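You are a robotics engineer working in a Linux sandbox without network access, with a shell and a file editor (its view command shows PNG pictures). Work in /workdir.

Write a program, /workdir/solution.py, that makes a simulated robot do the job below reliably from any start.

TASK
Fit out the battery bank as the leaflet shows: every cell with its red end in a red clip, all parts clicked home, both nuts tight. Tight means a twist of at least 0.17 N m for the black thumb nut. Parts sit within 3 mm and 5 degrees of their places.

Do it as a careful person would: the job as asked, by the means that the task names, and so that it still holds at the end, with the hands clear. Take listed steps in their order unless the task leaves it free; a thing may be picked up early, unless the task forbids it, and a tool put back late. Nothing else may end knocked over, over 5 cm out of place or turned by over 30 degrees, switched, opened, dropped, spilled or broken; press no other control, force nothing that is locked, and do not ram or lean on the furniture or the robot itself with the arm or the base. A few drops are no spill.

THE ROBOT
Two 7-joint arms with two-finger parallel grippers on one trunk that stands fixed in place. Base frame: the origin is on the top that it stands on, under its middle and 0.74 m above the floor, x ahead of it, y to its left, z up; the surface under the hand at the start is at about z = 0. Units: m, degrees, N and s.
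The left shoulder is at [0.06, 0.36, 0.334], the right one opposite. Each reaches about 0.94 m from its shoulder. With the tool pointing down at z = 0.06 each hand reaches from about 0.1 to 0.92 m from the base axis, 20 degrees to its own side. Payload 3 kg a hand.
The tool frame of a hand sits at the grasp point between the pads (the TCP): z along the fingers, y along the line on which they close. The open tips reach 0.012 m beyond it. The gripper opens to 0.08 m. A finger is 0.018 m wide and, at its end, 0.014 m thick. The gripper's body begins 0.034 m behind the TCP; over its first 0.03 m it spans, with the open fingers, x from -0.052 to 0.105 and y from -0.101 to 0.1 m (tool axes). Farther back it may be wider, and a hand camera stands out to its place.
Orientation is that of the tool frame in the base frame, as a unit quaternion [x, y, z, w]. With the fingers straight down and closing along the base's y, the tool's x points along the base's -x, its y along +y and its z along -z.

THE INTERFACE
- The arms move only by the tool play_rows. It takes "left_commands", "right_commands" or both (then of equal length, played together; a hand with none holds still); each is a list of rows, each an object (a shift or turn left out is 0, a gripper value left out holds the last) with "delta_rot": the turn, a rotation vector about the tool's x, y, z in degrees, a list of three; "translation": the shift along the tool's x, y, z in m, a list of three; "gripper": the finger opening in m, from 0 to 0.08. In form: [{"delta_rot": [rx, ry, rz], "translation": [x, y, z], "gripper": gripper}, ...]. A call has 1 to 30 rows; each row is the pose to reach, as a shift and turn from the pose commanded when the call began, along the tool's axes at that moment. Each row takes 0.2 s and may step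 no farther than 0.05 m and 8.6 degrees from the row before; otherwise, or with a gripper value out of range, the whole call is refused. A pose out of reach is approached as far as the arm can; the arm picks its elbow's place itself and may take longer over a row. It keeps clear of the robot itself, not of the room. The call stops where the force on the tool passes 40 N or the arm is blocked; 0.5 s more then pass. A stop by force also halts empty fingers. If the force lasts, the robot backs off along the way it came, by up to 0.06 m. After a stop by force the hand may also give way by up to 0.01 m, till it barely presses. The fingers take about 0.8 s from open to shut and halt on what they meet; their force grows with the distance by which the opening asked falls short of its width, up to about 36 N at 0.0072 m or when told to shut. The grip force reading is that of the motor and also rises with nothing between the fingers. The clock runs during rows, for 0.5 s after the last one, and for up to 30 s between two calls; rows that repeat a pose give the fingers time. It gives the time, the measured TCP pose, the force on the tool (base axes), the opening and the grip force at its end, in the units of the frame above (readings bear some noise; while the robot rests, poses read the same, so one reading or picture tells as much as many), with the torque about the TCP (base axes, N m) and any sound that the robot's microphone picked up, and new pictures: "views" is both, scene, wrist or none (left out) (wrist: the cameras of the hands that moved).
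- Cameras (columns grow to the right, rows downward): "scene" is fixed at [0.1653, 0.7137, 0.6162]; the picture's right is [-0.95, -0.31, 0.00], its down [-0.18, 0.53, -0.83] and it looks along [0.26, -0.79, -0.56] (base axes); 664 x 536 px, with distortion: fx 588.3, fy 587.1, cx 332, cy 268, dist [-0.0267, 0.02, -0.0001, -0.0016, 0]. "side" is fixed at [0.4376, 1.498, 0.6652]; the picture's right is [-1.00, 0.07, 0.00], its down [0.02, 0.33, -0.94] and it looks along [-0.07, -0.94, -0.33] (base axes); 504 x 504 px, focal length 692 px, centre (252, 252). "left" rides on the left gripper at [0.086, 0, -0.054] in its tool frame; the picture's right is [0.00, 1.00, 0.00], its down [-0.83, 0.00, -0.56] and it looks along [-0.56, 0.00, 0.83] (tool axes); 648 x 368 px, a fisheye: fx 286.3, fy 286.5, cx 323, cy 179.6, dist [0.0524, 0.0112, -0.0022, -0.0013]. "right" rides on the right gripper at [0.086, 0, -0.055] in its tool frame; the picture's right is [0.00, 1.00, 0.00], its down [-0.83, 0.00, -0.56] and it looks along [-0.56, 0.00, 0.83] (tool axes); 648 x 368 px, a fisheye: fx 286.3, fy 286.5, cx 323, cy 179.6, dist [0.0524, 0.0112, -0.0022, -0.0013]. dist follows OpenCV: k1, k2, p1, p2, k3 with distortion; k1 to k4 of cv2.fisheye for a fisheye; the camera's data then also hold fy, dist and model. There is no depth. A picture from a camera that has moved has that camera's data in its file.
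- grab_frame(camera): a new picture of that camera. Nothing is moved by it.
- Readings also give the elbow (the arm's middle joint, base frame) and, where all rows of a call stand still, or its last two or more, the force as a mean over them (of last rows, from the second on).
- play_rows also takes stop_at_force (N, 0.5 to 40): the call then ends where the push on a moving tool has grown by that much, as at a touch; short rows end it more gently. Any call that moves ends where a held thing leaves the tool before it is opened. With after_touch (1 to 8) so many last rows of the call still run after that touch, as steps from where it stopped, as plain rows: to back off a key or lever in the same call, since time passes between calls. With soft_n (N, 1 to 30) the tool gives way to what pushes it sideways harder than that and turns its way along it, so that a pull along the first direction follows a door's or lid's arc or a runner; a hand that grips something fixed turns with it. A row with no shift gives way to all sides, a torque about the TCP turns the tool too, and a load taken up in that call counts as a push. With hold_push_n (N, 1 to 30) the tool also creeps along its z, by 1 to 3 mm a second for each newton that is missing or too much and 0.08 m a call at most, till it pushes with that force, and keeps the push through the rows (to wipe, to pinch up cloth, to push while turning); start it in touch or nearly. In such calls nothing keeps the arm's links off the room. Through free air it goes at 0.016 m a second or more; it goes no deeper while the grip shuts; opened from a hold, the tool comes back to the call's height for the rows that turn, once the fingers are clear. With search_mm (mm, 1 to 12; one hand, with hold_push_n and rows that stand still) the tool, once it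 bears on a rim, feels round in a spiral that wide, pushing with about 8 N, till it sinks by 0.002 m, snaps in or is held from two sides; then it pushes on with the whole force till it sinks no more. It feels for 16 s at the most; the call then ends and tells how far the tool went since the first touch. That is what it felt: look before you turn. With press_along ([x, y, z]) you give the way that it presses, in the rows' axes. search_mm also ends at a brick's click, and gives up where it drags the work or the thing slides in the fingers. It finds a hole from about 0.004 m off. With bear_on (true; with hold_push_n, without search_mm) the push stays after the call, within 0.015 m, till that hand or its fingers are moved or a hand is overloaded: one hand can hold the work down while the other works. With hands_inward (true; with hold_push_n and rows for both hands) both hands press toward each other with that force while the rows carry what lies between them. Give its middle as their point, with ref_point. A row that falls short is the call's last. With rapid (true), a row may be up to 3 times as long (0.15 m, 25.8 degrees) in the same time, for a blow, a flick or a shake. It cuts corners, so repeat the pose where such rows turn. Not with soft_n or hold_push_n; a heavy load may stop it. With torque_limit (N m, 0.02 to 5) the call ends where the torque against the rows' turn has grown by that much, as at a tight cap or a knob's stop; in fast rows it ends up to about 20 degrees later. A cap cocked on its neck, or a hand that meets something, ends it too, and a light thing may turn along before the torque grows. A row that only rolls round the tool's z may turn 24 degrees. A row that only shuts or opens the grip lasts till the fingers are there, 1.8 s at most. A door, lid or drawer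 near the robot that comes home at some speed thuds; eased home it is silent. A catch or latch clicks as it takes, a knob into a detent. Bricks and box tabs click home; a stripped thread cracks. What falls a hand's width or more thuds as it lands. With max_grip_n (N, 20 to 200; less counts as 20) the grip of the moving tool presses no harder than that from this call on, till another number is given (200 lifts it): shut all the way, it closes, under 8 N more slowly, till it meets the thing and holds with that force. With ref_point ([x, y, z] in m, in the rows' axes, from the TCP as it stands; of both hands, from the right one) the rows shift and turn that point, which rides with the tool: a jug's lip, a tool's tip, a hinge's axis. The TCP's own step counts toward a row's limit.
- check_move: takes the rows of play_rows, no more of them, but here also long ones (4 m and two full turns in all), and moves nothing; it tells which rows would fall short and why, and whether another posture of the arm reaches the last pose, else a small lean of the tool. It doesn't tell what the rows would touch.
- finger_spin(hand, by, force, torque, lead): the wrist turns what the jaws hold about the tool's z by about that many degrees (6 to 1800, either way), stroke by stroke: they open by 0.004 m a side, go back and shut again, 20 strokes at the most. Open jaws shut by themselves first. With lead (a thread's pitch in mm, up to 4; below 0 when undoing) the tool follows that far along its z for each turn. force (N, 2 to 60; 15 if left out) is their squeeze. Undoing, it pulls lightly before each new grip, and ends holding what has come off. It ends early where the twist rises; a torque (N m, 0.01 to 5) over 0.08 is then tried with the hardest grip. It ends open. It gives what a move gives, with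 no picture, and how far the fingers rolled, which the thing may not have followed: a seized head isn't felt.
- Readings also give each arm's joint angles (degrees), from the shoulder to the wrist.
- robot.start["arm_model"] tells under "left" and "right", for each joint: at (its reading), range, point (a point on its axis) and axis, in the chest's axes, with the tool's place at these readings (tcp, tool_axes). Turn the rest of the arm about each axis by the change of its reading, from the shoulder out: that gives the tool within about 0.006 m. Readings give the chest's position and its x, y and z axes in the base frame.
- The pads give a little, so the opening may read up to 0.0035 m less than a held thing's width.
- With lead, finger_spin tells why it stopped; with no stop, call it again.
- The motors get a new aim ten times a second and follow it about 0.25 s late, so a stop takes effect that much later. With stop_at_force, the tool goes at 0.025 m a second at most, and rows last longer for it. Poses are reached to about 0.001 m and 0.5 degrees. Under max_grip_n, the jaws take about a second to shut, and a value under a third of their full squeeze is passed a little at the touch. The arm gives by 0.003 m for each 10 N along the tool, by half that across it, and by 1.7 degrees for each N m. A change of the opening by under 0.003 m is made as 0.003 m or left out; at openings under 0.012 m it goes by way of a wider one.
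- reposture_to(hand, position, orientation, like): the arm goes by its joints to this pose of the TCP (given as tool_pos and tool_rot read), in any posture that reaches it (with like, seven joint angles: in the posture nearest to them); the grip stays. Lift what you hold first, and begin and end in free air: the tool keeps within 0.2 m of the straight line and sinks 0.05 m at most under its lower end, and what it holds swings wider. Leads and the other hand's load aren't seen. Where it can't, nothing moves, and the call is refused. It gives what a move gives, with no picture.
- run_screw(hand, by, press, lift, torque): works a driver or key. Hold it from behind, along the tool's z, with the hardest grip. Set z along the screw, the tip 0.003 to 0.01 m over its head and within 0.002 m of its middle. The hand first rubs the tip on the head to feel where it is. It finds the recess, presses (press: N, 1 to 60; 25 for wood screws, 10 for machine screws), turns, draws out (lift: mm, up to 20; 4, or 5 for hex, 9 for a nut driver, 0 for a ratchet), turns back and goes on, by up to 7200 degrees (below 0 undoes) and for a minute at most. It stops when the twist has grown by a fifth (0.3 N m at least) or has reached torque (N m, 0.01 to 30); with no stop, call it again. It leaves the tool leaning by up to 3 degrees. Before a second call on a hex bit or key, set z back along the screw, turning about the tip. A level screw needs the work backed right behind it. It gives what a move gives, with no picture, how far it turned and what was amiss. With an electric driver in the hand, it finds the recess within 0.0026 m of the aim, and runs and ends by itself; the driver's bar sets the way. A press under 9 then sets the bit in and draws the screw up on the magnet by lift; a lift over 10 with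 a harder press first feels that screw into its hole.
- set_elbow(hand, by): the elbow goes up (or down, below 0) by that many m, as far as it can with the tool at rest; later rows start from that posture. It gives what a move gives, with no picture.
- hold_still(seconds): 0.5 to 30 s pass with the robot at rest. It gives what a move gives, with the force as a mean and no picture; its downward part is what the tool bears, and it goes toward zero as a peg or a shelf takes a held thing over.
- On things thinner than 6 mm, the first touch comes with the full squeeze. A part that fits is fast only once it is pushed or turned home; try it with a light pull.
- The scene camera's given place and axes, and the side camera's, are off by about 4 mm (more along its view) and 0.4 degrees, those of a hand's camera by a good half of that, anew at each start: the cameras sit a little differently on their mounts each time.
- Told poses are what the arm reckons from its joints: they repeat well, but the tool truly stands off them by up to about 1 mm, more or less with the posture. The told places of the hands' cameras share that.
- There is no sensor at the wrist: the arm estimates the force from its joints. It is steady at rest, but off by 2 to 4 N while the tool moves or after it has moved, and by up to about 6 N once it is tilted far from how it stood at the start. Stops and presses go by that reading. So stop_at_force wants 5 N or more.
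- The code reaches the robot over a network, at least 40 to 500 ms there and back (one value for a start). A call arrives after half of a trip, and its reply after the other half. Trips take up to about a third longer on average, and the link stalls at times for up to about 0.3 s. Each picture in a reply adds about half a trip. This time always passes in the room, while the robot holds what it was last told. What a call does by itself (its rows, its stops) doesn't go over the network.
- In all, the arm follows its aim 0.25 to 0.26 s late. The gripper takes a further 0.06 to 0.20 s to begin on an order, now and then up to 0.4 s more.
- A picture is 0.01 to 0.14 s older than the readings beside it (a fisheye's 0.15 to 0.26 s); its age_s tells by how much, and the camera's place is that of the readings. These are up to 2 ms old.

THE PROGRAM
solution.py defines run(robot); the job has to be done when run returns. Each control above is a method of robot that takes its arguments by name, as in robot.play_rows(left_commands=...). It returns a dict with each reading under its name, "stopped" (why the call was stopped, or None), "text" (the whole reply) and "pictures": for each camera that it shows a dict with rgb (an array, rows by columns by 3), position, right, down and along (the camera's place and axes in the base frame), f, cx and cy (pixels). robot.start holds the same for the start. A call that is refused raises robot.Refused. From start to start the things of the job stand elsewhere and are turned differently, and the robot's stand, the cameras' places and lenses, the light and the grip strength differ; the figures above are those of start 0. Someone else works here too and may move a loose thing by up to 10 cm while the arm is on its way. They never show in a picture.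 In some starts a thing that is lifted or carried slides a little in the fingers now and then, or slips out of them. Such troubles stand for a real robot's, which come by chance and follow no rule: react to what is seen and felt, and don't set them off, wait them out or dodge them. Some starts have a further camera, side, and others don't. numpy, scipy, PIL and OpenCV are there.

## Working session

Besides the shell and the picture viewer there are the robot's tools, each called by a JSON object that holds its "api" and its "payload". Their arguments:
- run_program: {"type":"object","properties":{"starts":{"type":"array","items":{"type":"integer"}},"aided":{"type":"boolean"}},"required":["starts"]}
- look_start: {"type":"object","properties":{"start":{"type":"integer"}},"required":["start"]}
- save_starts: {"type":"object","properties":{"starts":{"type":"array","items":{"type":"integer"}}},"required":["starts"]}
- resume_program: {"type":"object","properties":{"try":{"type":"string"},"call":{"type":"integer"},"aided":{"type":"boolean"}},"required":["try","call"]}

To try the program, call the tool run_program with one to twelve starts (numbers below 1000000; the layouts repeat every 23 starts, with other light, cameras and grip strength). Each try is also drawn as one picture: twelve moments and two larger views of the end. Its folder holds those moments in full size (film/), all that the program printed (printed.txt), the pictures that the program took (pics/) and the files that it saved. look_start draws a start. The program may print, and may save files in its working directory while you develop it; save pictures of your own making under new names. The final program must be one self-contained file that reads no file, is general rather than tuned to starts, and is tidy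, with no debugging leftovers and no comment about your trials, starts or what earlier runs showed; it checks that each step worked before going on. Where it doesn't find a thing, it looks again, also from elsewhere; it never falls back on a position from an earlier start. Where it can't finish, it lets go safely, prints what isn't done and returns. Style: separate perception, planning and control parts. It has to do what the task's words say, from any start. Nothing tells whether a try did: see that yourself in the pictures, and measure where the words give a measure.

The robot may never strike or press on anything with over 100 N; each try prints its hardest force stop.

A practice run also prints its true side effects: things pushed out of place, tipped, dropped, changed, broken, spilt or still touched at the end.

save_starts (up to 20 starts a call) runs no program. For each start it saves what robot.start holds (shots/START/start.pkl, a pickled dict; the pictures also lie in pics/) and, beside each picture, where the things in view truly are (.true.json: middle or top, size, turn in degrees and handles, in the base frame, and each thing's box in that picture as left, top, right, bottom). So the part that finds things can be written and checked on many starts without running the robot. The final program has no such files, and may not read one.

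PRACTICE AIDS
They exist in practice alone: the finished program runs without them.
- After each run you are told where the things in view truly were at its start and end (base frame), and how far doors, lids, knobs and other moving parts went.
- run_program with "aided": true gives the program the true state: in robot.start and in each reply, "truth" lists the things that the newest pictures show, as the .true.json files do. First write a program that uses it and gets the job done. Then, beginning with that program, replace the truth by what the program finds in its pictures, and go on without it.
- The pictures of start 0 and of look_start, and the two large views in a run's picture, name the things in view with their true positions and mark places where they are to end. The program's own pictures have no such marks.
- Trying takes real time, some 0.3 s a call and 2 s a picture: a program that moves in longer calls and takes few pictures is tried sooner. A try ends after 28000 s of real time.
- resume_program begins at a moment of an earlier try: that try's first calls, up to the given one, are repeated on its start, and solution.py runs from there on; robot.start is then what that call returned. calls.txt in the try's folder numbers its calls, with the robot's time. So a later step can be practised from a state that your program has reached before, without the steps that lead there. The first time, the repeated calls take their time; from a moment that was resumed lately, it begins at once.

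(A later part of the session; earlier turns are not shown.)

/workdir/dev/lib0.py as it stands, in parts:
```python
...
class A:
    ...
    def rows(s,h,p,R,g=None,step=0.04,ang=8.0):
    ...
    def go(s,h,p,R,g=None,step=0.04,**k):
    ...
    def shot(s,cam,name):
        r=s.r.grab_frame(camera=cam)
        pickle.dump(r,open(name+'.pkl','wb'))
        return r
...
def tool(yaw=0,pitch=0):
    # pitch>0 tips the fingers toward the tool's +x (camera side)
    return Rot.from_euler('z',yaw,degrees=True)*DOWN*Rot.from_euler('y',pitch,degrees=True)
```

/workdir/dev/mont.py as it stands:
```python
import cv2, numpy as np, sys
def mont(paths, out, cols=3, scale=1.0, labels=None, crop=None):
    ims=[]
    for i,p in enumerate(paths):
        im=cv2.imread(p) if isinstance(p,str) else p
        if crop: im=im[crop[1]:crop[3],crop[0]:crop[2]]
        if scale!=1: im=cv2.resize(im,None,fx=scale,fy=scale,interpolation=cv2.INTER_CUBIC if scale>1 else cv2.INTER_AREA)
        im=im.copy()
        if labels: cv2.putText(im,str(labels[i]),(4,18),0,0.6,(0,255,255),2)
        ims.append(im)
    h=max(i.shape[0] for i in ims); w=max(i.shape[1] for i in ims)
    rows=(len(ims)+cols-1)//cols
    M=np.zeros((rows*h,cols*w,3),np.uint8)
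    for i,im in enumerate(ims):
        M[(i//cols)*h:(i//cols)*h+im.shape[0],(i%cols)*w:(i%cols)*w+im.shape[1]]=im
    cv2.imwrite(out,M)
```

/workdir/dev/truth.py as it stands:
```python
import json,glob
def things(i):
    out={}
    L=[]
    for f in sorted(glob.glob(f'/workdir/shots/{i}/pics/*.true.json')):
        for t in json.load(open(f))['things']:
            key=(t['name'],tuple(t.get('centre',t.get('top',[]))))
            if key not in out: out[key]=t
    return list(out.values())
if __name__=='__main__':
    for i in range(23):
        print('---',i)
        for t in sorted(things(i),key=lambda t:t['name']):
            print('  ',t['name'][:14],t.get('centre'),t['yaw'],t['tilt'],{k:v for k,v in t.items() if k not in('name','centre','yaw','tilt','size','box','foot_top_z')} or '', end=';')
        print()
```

View /workdir/view/a.png

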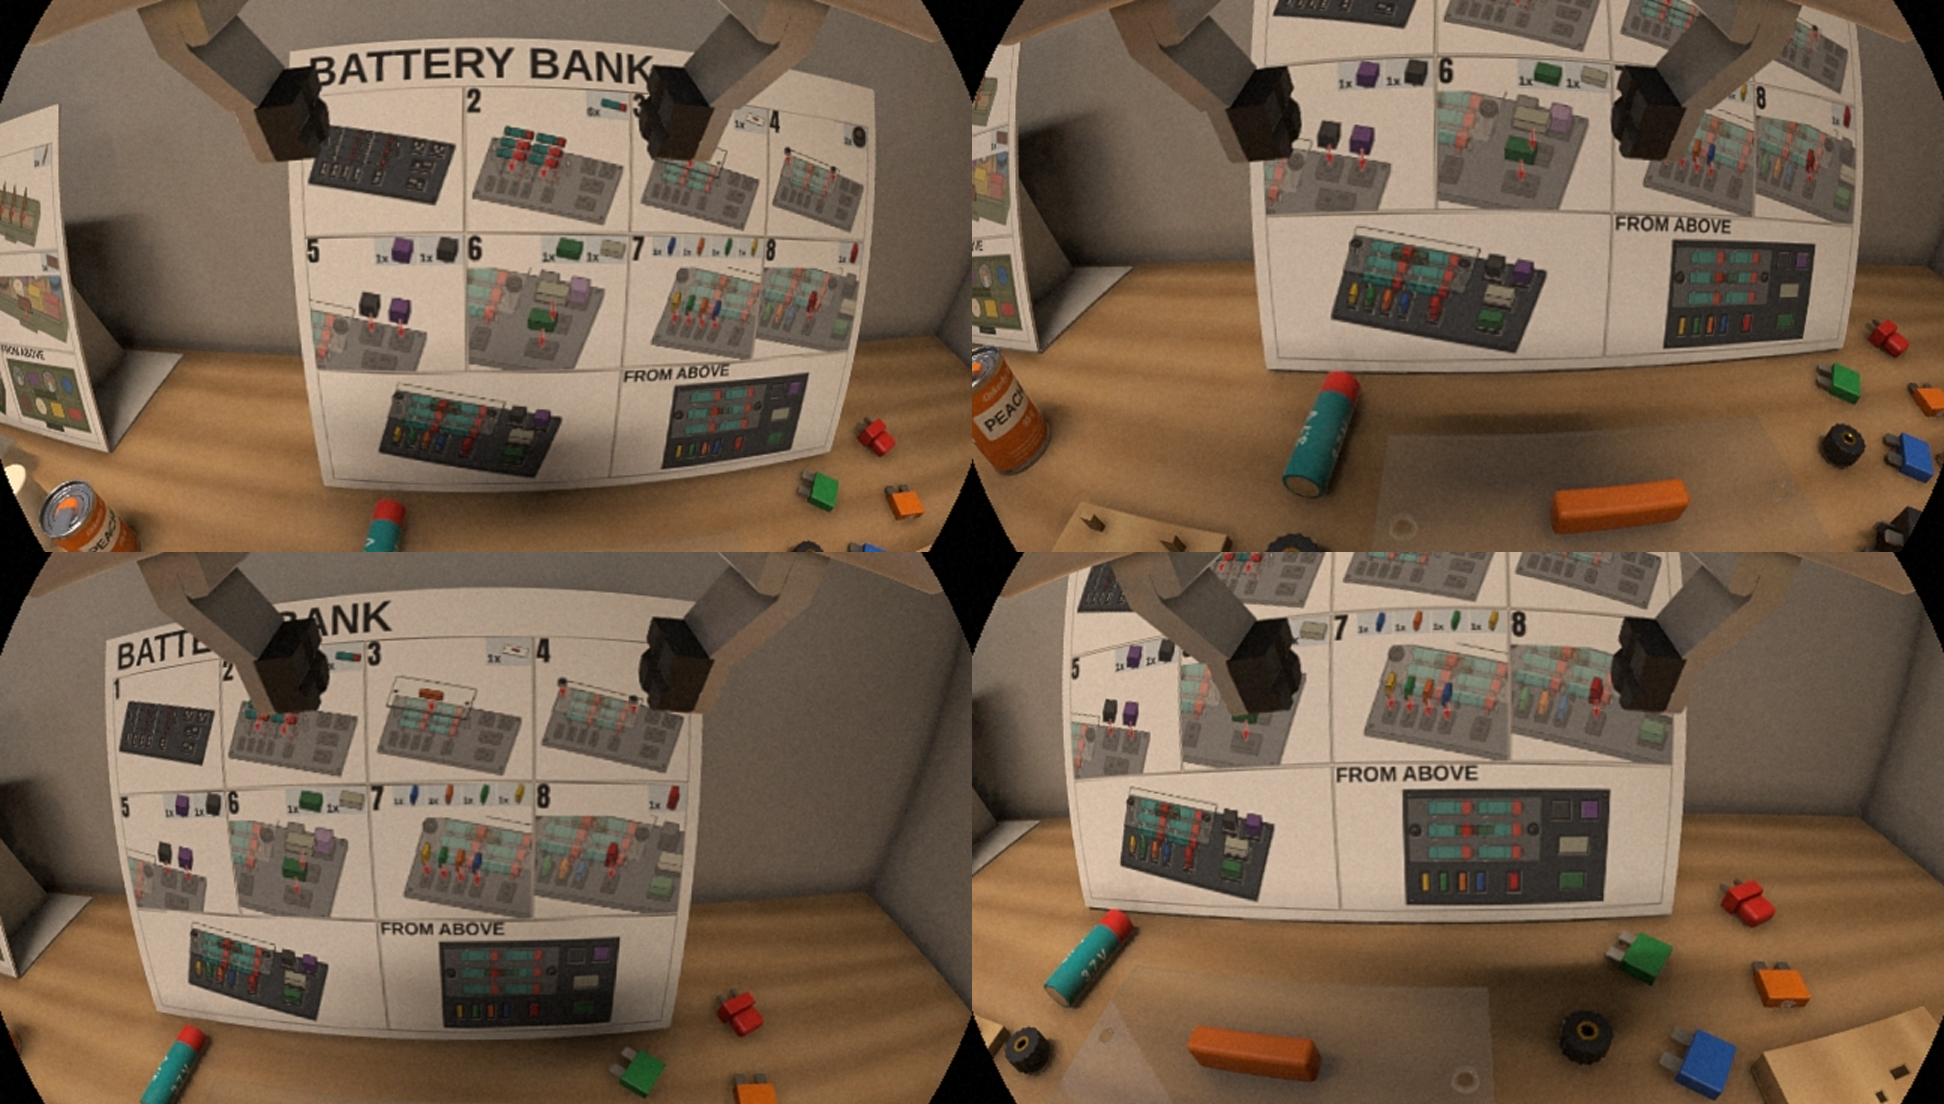

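View /workdir/view/b.png

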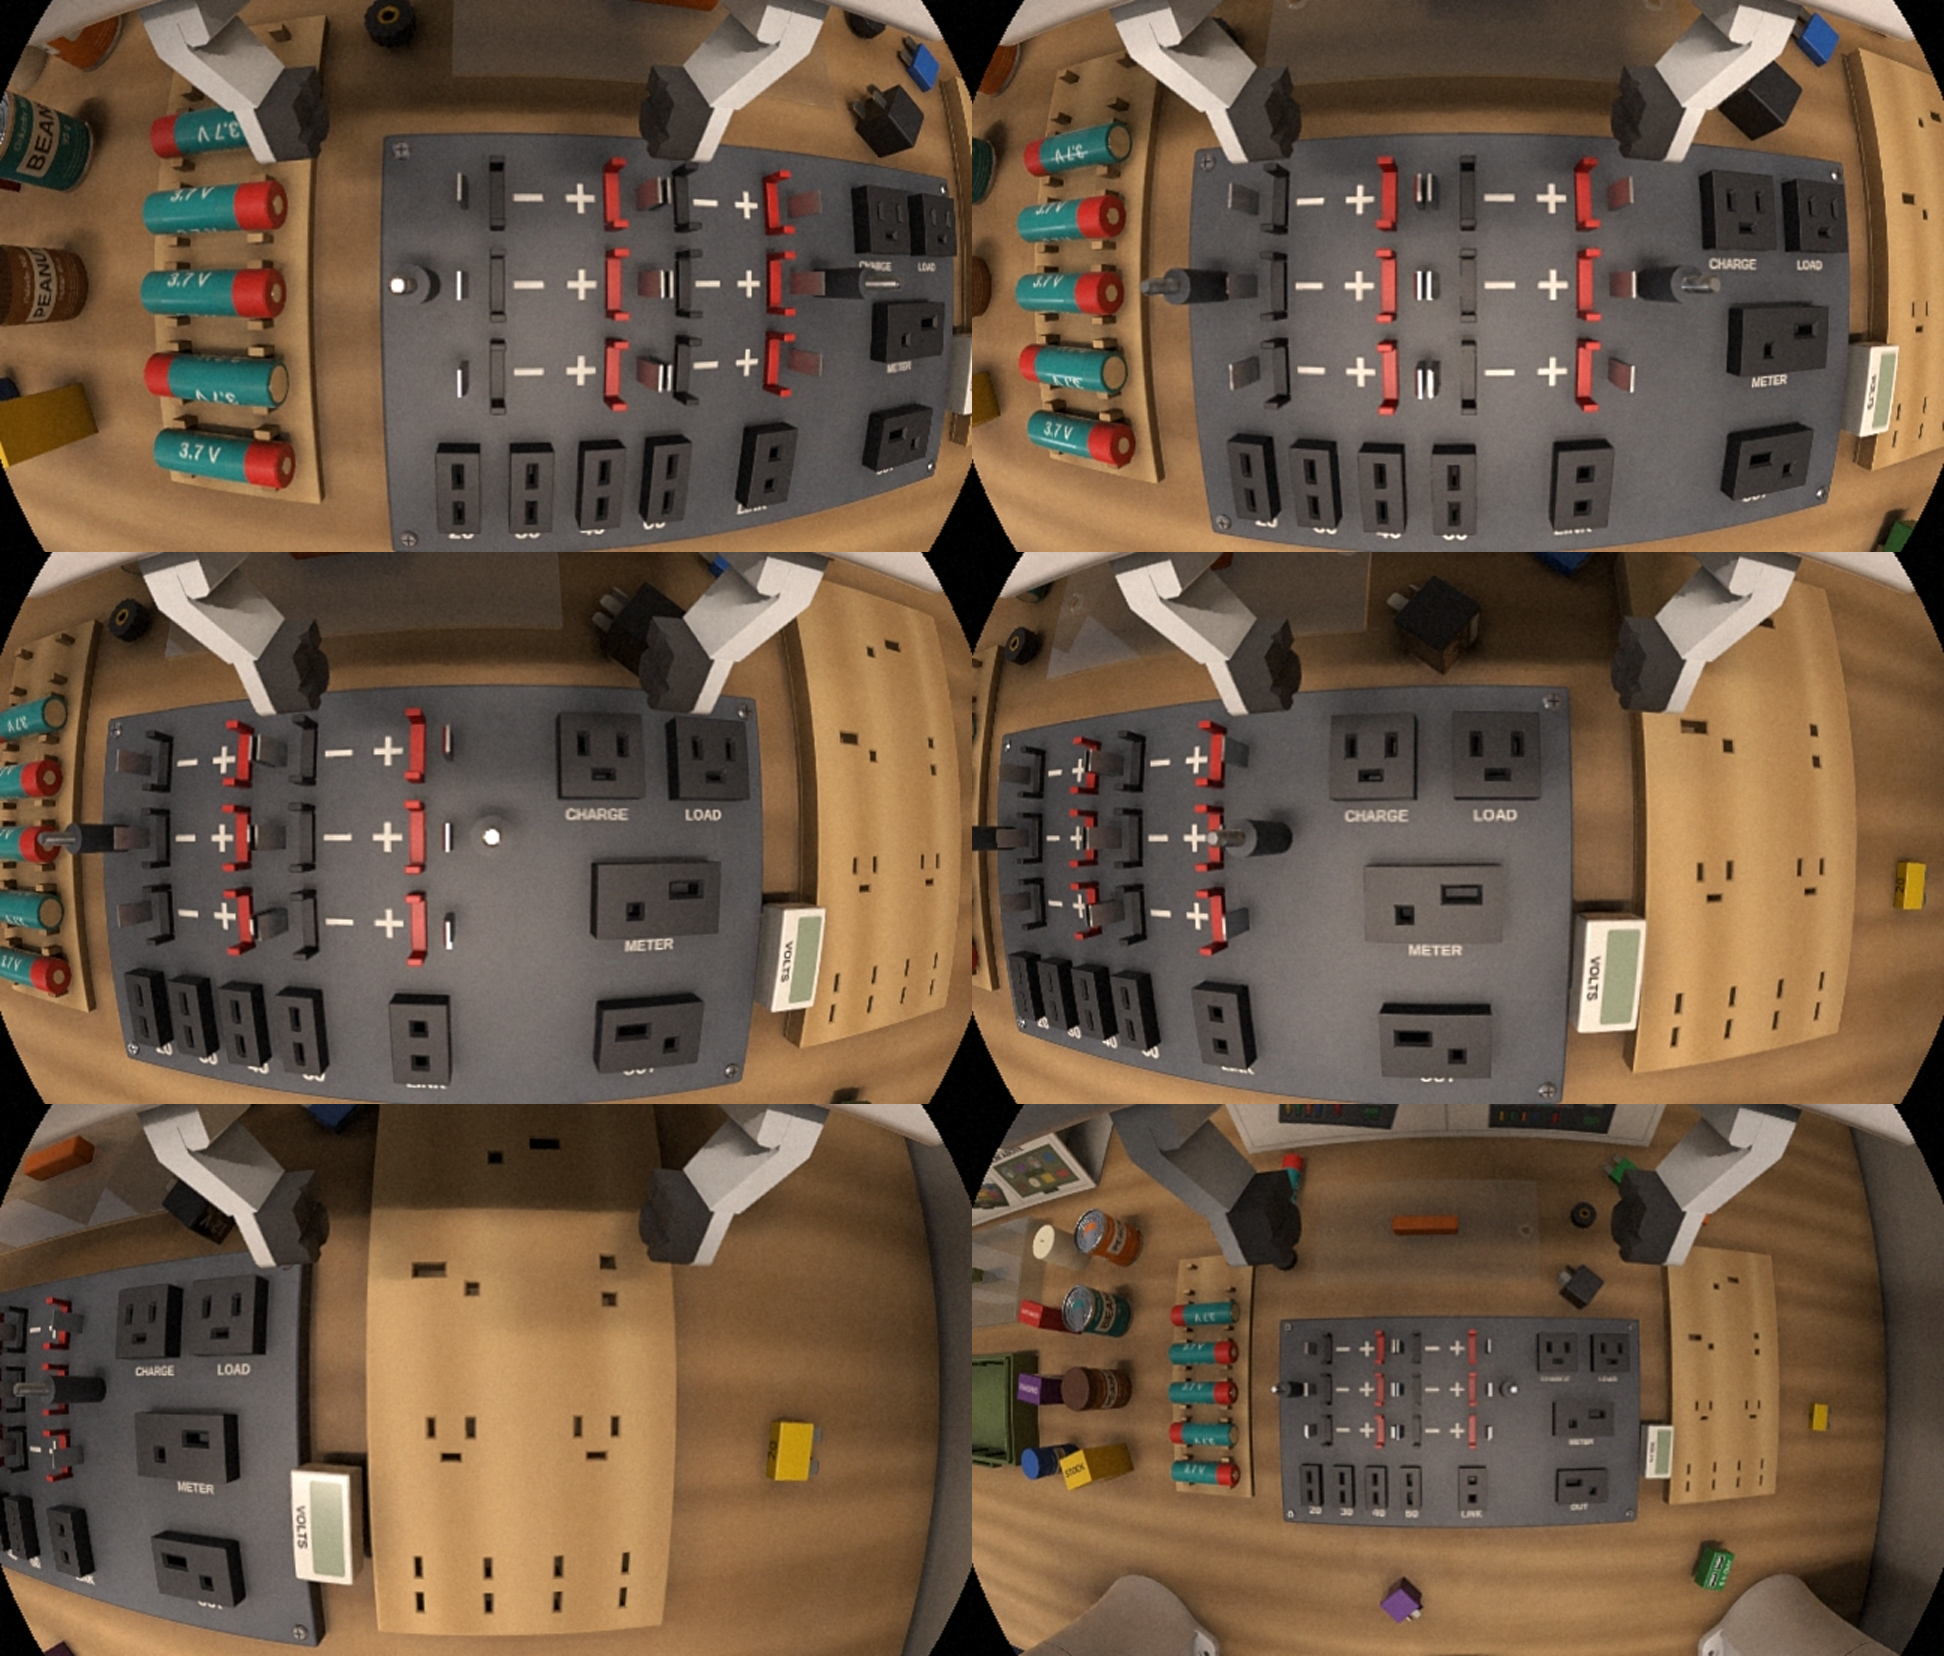

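```bash
cd /workdir
cat > dev/kin.py <<'E'
import numpy as np
from scipy.spatial.transform import Rotation as Rot
def skew(v): return np.array([[0,-v[2],v[1]],[v[2],0,-v[0]],[-v[1],v[0],0]])
class Kin:
    def __init__(s,start,h):
        m=start['arm_model'][h]
        C=np.array(start['chest axes']).T; c=np.array(start['chest position'])
        s.q0=np.radians(m['at']); s.lim=np.radians(m['range'])
        s.P=np.array(m['point'])@C.T+c; s.W=np.array(m['axis'])@C.T; s.W/=np.linalg.norm(s.W,axis=1)[:,None]
        s.T0=np.eye(4); s.T0[:3,:3]=Rot.from_matrix(C@np.array(m['tool_axes']).T).as_matrix(); s.T0[:3,3]=C@m['tcp']+c
        s.K=[skew(w) for w in s.W]; s.K2=[k@k for k in s.K]
    def fk(s,q):
        R=np.eye(3); t=np.zeros(3); P=np.zeros((7,3)); W=np.zeros((7,3))
        for i in range(7):
            P[i]=R@s.P[i]+t; W[i]=R@s.W[i]
            a=q[i]-s.q0[i]; Ri=np.eye(3)+np.sin(a)*s.K[i]+(1-np.cos(a))*s.K2[i]
            t=t+R@(s.P[i]-Ri@s.P[i]); R=R@Ri
        T=np.eye(4); T[:3,:3]=R@s.T0[:3,:3]; T[:3,3]=R@s.T0[:3,3]+t
        return T,P,W
    def ik(s,T,q,it=100):
        q=q.copy(); mid=s.lim.mean(1); half=(s.lim[:,1]-s.lim[:,0])/2
        for k in range(it):
            F,P,W=s.fk(q)
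            e=np.r_[T[:3,3]-F[:3,3],0.3*Rot.from_matrix(T[:3,:3]@F[:3,:3].T).as_rotvec()]
            J=np.vstack([np.cross(W,F[:3,3]-P).T,0.3*W.T])
            Ji=J.T@np.linalg.inv(J@J.T+1e-4*np.eye(6))
            g=-((q-mid)/half)**5*(0.3 if k<it-10 else 0)
            dq=Ji@e+(np.eye(7)-Ji@J)@g
            dq*=min(1,0.3/np.abs(dq).max())
            q=np.clip(q+dq,s.lim[:,0],s.lim[:,1])
        return q,np.linalg.norm(e),np.degrees(np.minimum(q-s.lim[:,0],s.lim[:,1]-q)).min()
def mk(p,R):
    T=np.eye(4); T[:3,:3]=R.as_matrix() if hasattr(R,'as_matrix') else R; T[:3,3]=p; return T
def axes(z,x):
    z=np.array(z,float); z/=np.linalg.norm(z); x=np.array(x,float); x-=z*(x@z); x/=np.linalg.norm(x)
    return Rot.from_matrix(np.c_[x,np.cross(z,x),z])
E
cd dev; python3 -c "
from kin import *; from lib0 import *
import pickle
s=pickle.load(open('../shots/0/start.pkl','rb'))
L=Kin(s,'left'); R=Kin(s,'right')
for r in (0.12,0.15,0.18,0.2,0.22,0.25,0.3,0.7,0.75,0.8,0.82,0.85):
    q,e,m=R.ik(mk([0.06+r,-0.36,0.02],tool()),R.q0); print(r,np.degrees(q).round(),round(e,4),round(m,1))
print(np.degrees(L.ik(mk([0.35,0.05,0.25],axes([0,-1,0],[0,0,1])),L.q0)[0]).round())
print(np.degrees(L.ik(mk([0.35,0.05,0.25],axes([0,-1,0],[0,0,-1])),L.q0)[0]).round())
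print(np.degrees(L.ik(mk([0.35,0.05,0.25],axes([0,-1,0],[-1,0,0])),L.q0)[0]).round())
print(np.degrees(L.ik(mk([0.35,0.05,0.25],axes([0,-1,0],[1,0,0])),L.q0)[0]).round())
"
```

```text
0.12 [-164.  -35. -141.  174. -153.   46. -193.] 0.3213 0.0
0.15 [ 11. -99.   6. 174.   6.  89.   5.] 0.3646 0.0
0.18 [  4.   2.  -4. 174.  -1. -14.   0.] 0.2085 0.0
0.2 [ 15.  10. -19. 174. -12. -16.   8.] 0.1406 0.0
0.22 [  8.  12. -11. 174.  -9. -15.   7.] 0.097 0.0
0.25 [  2.  14.  -3. 174.  -4. -11.   3.] 0.0396 0.0
0.3 [  0.  15.  -0. 170.  -1.  -5.   0.] 0.0 4.4
0.7 [ 0. 52. -0. 88.  0. 41. -0.] 0.0 47.2
0.75 [ 0. 61. -0. 69.  0. 49. -0.] 0.0 37.8
0.8 [ 0. 84. -0. 27.  0. 69. -0.] 0.0005 15.1
0.82 [ 0. 77. -0. 38.  0. 64. -0.] 0.0199 21.5
0.85 [ 0. 84. -0. 26.  0. 68. -0.] 0.0498 14.7
[ 20.  -5.   2. 162. 110.  82.  21.]
[  46.   -5.  -24.  162.  109.   80. -160.]
[ 30.  -5.  -8. 162. 110.  81. -69.]
[ -60.   82.   59.  150. -108.  -22.  -95.]
```

```bash
cd /workdir; cat dev/lib0.py dev/kin.py > solution.py; cat >> solution.py <<'E'
def run(robot):
    a=A(robot)
    a.go('right',[0.45,-0.40,0.35],tool())
    def look(h,c,yaw,pitch,dist,name):
        R=tool(yaw,pitch)
        cam=np.array(c)-R.apply([-0.56,0,0.83])*dist
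        p=cam-R.apply([0.086,0,-0.055])
        r=a.go(h,p,R); robot.hold_still(seconds=0.5); a.shot(h,name); print(name,p.round(3),r[h+'_tool_pos'],r[h+'_joint angles'])
    k=0
    for c,yaw,pitch,d in [((0.34,0.08,0.01),0,34,0.2),((0.34,0.08,0.01),-60,10,0.22),((0.34,0.08,0.01),-120,10,0.22),((0.34,0.08,0.01),-175,20,0.22),((0.34,-0.08,0.01),-175,20,0.22),((0.34,-0.08,0.01),-100,10,0.22),((0.34,-0.08,0.01),-50,10,0.22),((0.34,-0.08,0.01),0,34,0.2),((0.34,0,0.01),0,0,0.22),((0.34,0,0.01),40,20,0.25)]:
        look('left',c,yaw,pitch,d,f'L{k}'); k+=1
    a.go('left',[0.42,0.35,0.3],tool())
    k=0
    for c,yaw,pitch,d in [((0.34,0.08,0.01),0,34,0.2),((0.34,0.08,0.01),60,10,0.22),((0.34,0.08,0.01),120,10,0.22),((0.34,0.08,0.01),175,20,0.22),((0.34,-0.08,0.01),175,20,0.22),((0.34,-0.08,0.01),100,10,0.22),((0.34,-0.08,0.01),50,10,0.22),((0.34,-0.08,0.01),0,34,0.2),((0.34,0,0.01),0,0,0.22),((0.34,0,0.01),-40,20,0.25)]:
        look('right',c,yaw,pitch,d,f'R{k}'); k+=1
    a.go('right',[0.38,-0.1,0.22],tool(0))
    Rl=axes([0,-1,0],[0,0,1])*Rot.from_euler('y',34,degrees=True)
    print(a.go('left',[0.38,0.12,0.2],axes([0,-1,0],[0,0,1]))['text'])
    print(a.go('left',[0.38,0.0,0.2],axes([0,-1,0],[0,0,1]))['text'])
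    for i,yaw in enumerate((0,45,90,135,180)):
        a.go('right',[0.38,-0.12,0.2],tool(yaw)); a.shot('left',f'G{i}')
    a.go('right',[0.38,-0.12,0.2],tool(90),g=0.0); a.go('right',[0.38,-0.12,0.2],tool(90),g=0.0); a.shot('left','G5'); a.shot('right','G6'); a.shot('side','G7'); a.shot('scene','G8')
    a.go('right',[0.38,-0.12,0.2],tool(90),g=0.03)
    for y in (-0.06,-0.09,-0.11,-0.12,-0.13):
        print(y,robot.check_move(left_commands=a.rows('left',[0.38,y,0.2],axes([0,-1,0],[0,0,1]),step=1))['text'])
    print(robot.check_move(right_commands=a.rows('right',[0.2,-0.36,0.05],tool(0),step=1,ang=200)))
E
```

```text
(no output)
```

{"api": "run_program", "payload": {"starts": [0]}}

```text
start 0: the program ran to its end; ended at 112 s after 88 calls; force stops 0; side effects: none; picture: runs/005_start0/film.png
truly, at the start (base frame, m): cell cover middle [0.493, 0.03, 0.011], turned -90.0 degrees; yellow fuse middle [0.311, -0.406, 0.005], turned -95.0 degrees; green fuse middle [0.563, -0.164, 0.005], turned 48.0 degrees; orange fuse middle [0.531, -0.245, 0.005], turned -10.0 degrees; blue fuse middle [0.492, -0.172, 0.005], turned 50.0 degrees; black relay middle [0.438, -0.107, 0.014], turned 52.0 degrees; purple relay middle [0.142, 0.051, 0.014], turned -137.0 degrees; volt meter middle [0.286, -0.182, 0.014], turned 178.0 degrees; charging module middle [0.162, -0.257, 0.015], turned -14.0 degrees; isolator link middle [0.601, -0.261, 0.008], turned -162.0 degrees; battery cell middle [0.262, 0.245, 0.018], turned -90.0 degrees; battery cell middle [0.3, 0.245, 0.018], turned 90.0 degrees; battery cell middle [0.34, 0.245, 0.018], turned -90.0 degrees; battery cell middle [0.378, 0.245, 0.018], turned -90.0 degrees; battery cell middle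 [0.416, 0.245, 0.018], turned 90.0 degrees; battery cell middle [0.54, 0.168, 0.011], turned -4.0 degrees
truly, at the end (base frame, m): cell cover middle [0.493, 0.03, 0.011], turned -90.0 degrees; yellow fuse middle [0.311, -0.406, 0.005], turned -95.0 degrees; green fuse middle [0.563, -0.164, 0.005], turned 48.0 degrees; orange fuse middle [0.531, -0.245, 0.005], turned -10.0 degrees; blue fuse middle [0.492, -0.172, 0.005], turned 50.0 degrees; black relay middle [0.438, -0.107, 0.014], turned 52.0 degrees; purple relay middle [0.142, 0.051, 0.014], turned -137.0 degrees; volt meter middle [0.286, -0.182, 0.014], turned 178.0 degrees; charging module middle [0.162, -0.257, 0.015], turned -14.0 degrees; isolator link middle [0.601, -0.261, 0.008], turned -162.0 degrees; battery cell middle [0.262, 0.245, 0.018], turned -90.0 degrees; battery cell middle [0.3, 0.245, 0.018], turned 90.0 degrees; battery cell middle [0.34, 0.245, 0.018], turned -90.0 degrees; battery cell middle [0.378, 0.245, 0.018], turned -90.0 degrees; battery cell middle [0.416, 0.245, 0.018], turned 90.0 degrees; battery cell middle [0.54, 0.168, 0.011], turned -4.0 degrees
18.4, -3.4, 27.2, 154.3, -11.8, 35.2, -44.4]
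R6 [ 0.331 -0.091  0.142] [0.3302, -0.0915, 0.1421] [17.7, -3.0, 27.7, 152.8, 1.0, 39.9, -5.5]
R7 [ 0.381 -0.08   0.117] [0.3805, -0.08, 0.1167] [13.0, 17.4, 21.1, 131.5, 14.2, 61.4, 25.0]
R8 [0.303 0.    0.138] [0.3023, -0.0005, 0.1383] [27.8, 2.4, 27.9, 150.2, -2.7, 27.7, 58.4]
R9 [ 0.341 -0.001  0.172] [0.3413, -0.0014, 0.1717] [22.5, 1.5, 25.0, 143.7, 31.0, 40.0, 62.6]
time: 90.3
left_tool_pos: [0.3799, 0.1198, 0.2004]
left_tool_rot: [0.5, -0.5, 0.5, 0.5]
left_ft_force: [2.0, 4.5, 2.2]
left_wrist_torque: [0.31, 0.26, 0.12]
left_width: 0.0801
left_gripper_force: 0.0
left_joint angles: [26.8, 7.9, -20.1, 158.0, 97.3, 90.7, 14.9]
left_elbow: [0.1801, 0.331, 0.6359]
right_tool_pos: [0.3799, -0.1, 0.2195]
right_tool_rot: [0.001, 1.0, 0.0, -0.001]
right_ft_force: [0.6, -1.3, -1.0]
right_wrist_torque: [-0.08, 0.0, -0.04]
right_width: 0.0801
right_gripper_force: 0.0
right_joint angles: [19.0, -13.9, 20.7, 151.6, 7.4, 41.7, 33.7]
right_elbow: [0.05, -0.3329, 0.659]
left joints allow a turn about the tool's z of: [220.0, -100.0]
chest position: [-0.0001, -0.0001, 0.3338]
chest axes: [[1.0, 0.0, 0.0], [0.0, 1.0, 0.0], [0.0, 0.0, 1.0]]
time: 91.7
left_tool_pos: [0.3799, -0.0005, 0.2]
left_tool_rot: [0.5, -0.5, 0.5, 0.5]
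left_ft_force: [-1.0, 5.0, -0.5]
left_wrist_torque: [-0.07, 0.29, 0.25]
left_width: 0.0801
left_gripper_force: 0.0
left_joint angles: [35.9, 11.3, -8.4, 151.8, 116.9, 83.5, 15.9]
left_elbow: [0.182, 0.2869, 0.628]
right_tool_pos: [0.3799, -0.1001, 0.2195]
right_tool_rot: [0.001, 1.0, 0.0, -0.001]
right_ft_force: [0.5, -1.1, -1.6]
right_wrist_torque: [-0.12, 0.02, -0.02]
right_width: 0.0801
right_gripper_force: 0.1
right_joint angles: [19.0, -13.9, 20.7, 151.6, 7.4, 41.7, 33.7]
right_elbow: [0.0489, -0.333, 0.6591]
left joints allow a turn about the tool's z of: [220.0, -100.0]
chest position: [-0.0001, -0.0001, 0.3338]
chest axes: [[1.0, 0.0, 0.0], [0.0, 1.0, 0.0], [0.0, 0.0, 1.0]]
-0.06 every row is in reach
-0.09 every row is in reach
-0.11 every row is in reach
-0.12 every row is in reach
-0.13 every row is in reach
{'stopped': None, 'text': 'right hand would fall short: row 1 (row 1: joint 4 at its end (1 is at the shoulder); short by 0.169 m and 45.0 degrees; no clear posture reaches the last pose from here)', 'right hand would fall short': 'row 1 (row 1: joint 4 at its end (1 is at the shoulder); short by 0.169 m and 45.0 degrees; no clear posture reaches the last pose from here)', 'pictures': {}}
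```

```bash
cd /workdir; cat > dev/pk.py <<'E'
import pickle, cv2, numpy as np
def load(f):
    r=pickle.load(open(f,'rb')); return list(r['pictures'].values())[0]
def bgr(p): return p['rgb'][:,:,::-1].copy()
E
cd dev; python3 -c "
from mont import *; from pk import *
mont([bgr(load(f'../runs/005_start0/G{i}.pkl')) for i in range(7)]+[bgr(load(f'../runs/005_start0/G{i}.pkl'))[:368] for i in (7,8)],'../view/a.png',3,1.0)
"
```

```text
(no output)
```

View /workdir/view/a.png

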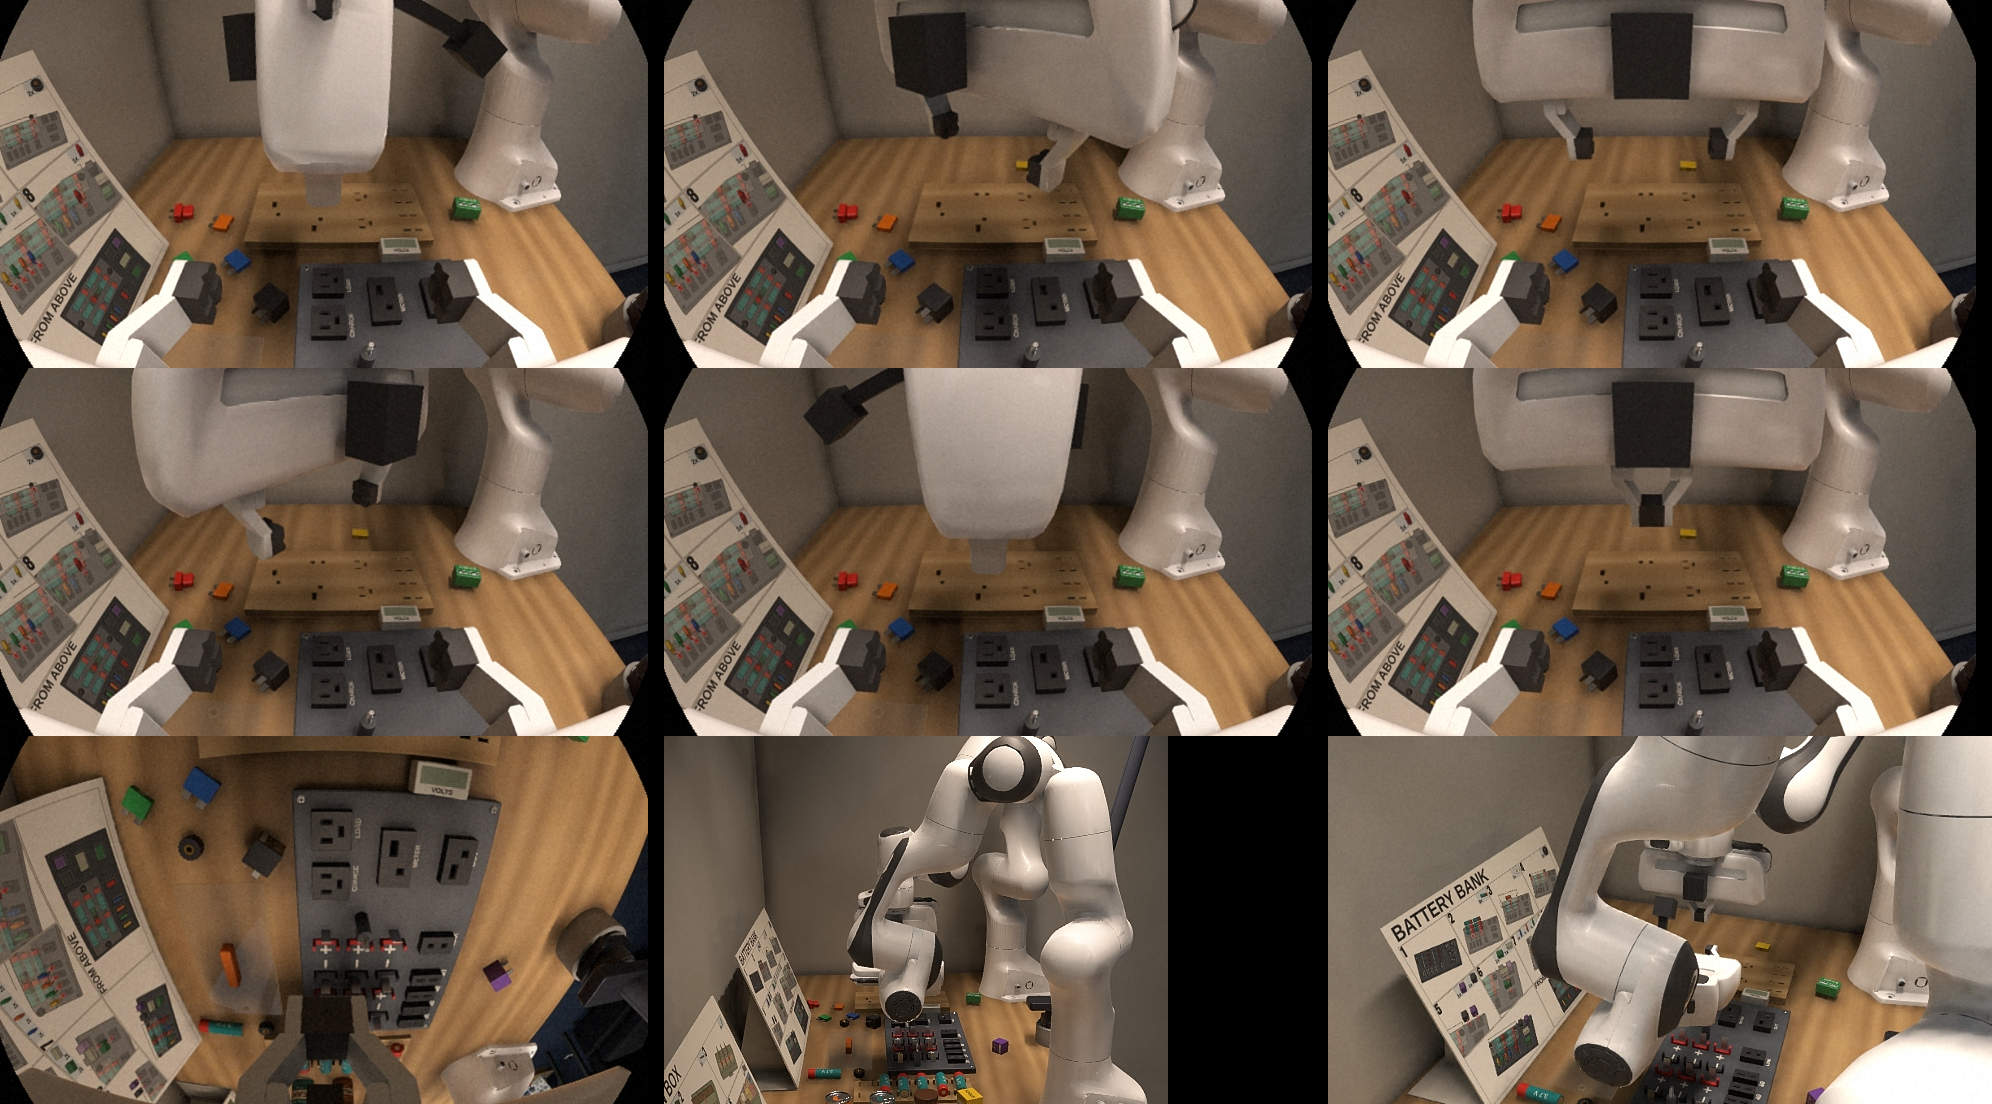

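```bash
cd /workdir/dev; cat > cam0.py <<'E'
import numpy as np, cv2
from scipy.spatial.transform import Rotation as Rot
def vec2T(v):
    T=np.eye(4); T[:3,:3]=Rot.from_rotvec(v[3:6]).as_matrix(); T[:3,3]=v[:3]; return T
def camT(p):
    T=np.eye(4); U,_,V=np.linalg.svd(np.c_[p['right'],p['down'],p['along']]); T[:3,:3]=U@V; T[:3,3]=p['position']; return T
def proj(p,X,T=None):
    if T is None: T=camT(p)
    c=(np.asarray(X)-T[:3,3])@T[:3,:3]
    r=np.hypot(c[...,0],c[...,1])+1e-12; th=np.arctan2(r,c[...,2]); k=p['dist']; t2=th*th
    s=th*(1+t2*(k[0]+t2*(k[1]+t2*(k[2]+t2*k[3]))))/r
    return np.stack([p['f']*s*c[...,0]+p['cx'],p['fy']*s*c[...,1]+p['cy']],-1)
def ortho(p,z,x0,x1,y0,y1,res,T=None):
    xs=np.arange(x1,x0,-res); ys=np.arange(y1,y0,-res)
    X=np.stack(np.broadcast_arrays(xs[:,None],ys[None,:],z),-1)
    uv=proj(p,X,T).astype(np.float32)
    return cv2.remap(p['rgb'][:,:,::-1].copy(),uv[...,0],uv[...,1],cv2.INTER_CUBIC)
E
python3 -c "
from mont import *; from pk import *; from cam0 import *
ims=[]
for n in ('L0','R3'):
    o=ortho(load(f'../runs/005_start0/{n}.pkl'),0.012,0.23,0.43,-0.05,0.19,0.00025)
    for x in np.arange(0.24,0.43,0.02): cv2.putText(o,'%.2f'%x,(0,int((0.43-x)/0.00025)),0,0.5,(0,255,255)); cv2.line(o,(0,int((0.43-x)/0.00025)),(60,int((0.43-x)/0.00025)),(0,255,255))
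    for y in np.arange(-0.04,0.19,0.02): cv2.putText(o,'%.2f'%y,(int((0.19-y)/0.00025),30),0,0.5,(0,255,255)); cv2.line(o,(int((0.19-y)/0.00025),0),(int((0.19-y)/0.00025),60),(0,255,255))
    ims.append(o)
mont(ims,'../view/a.png',2)
"
```

```text
(no output)
```

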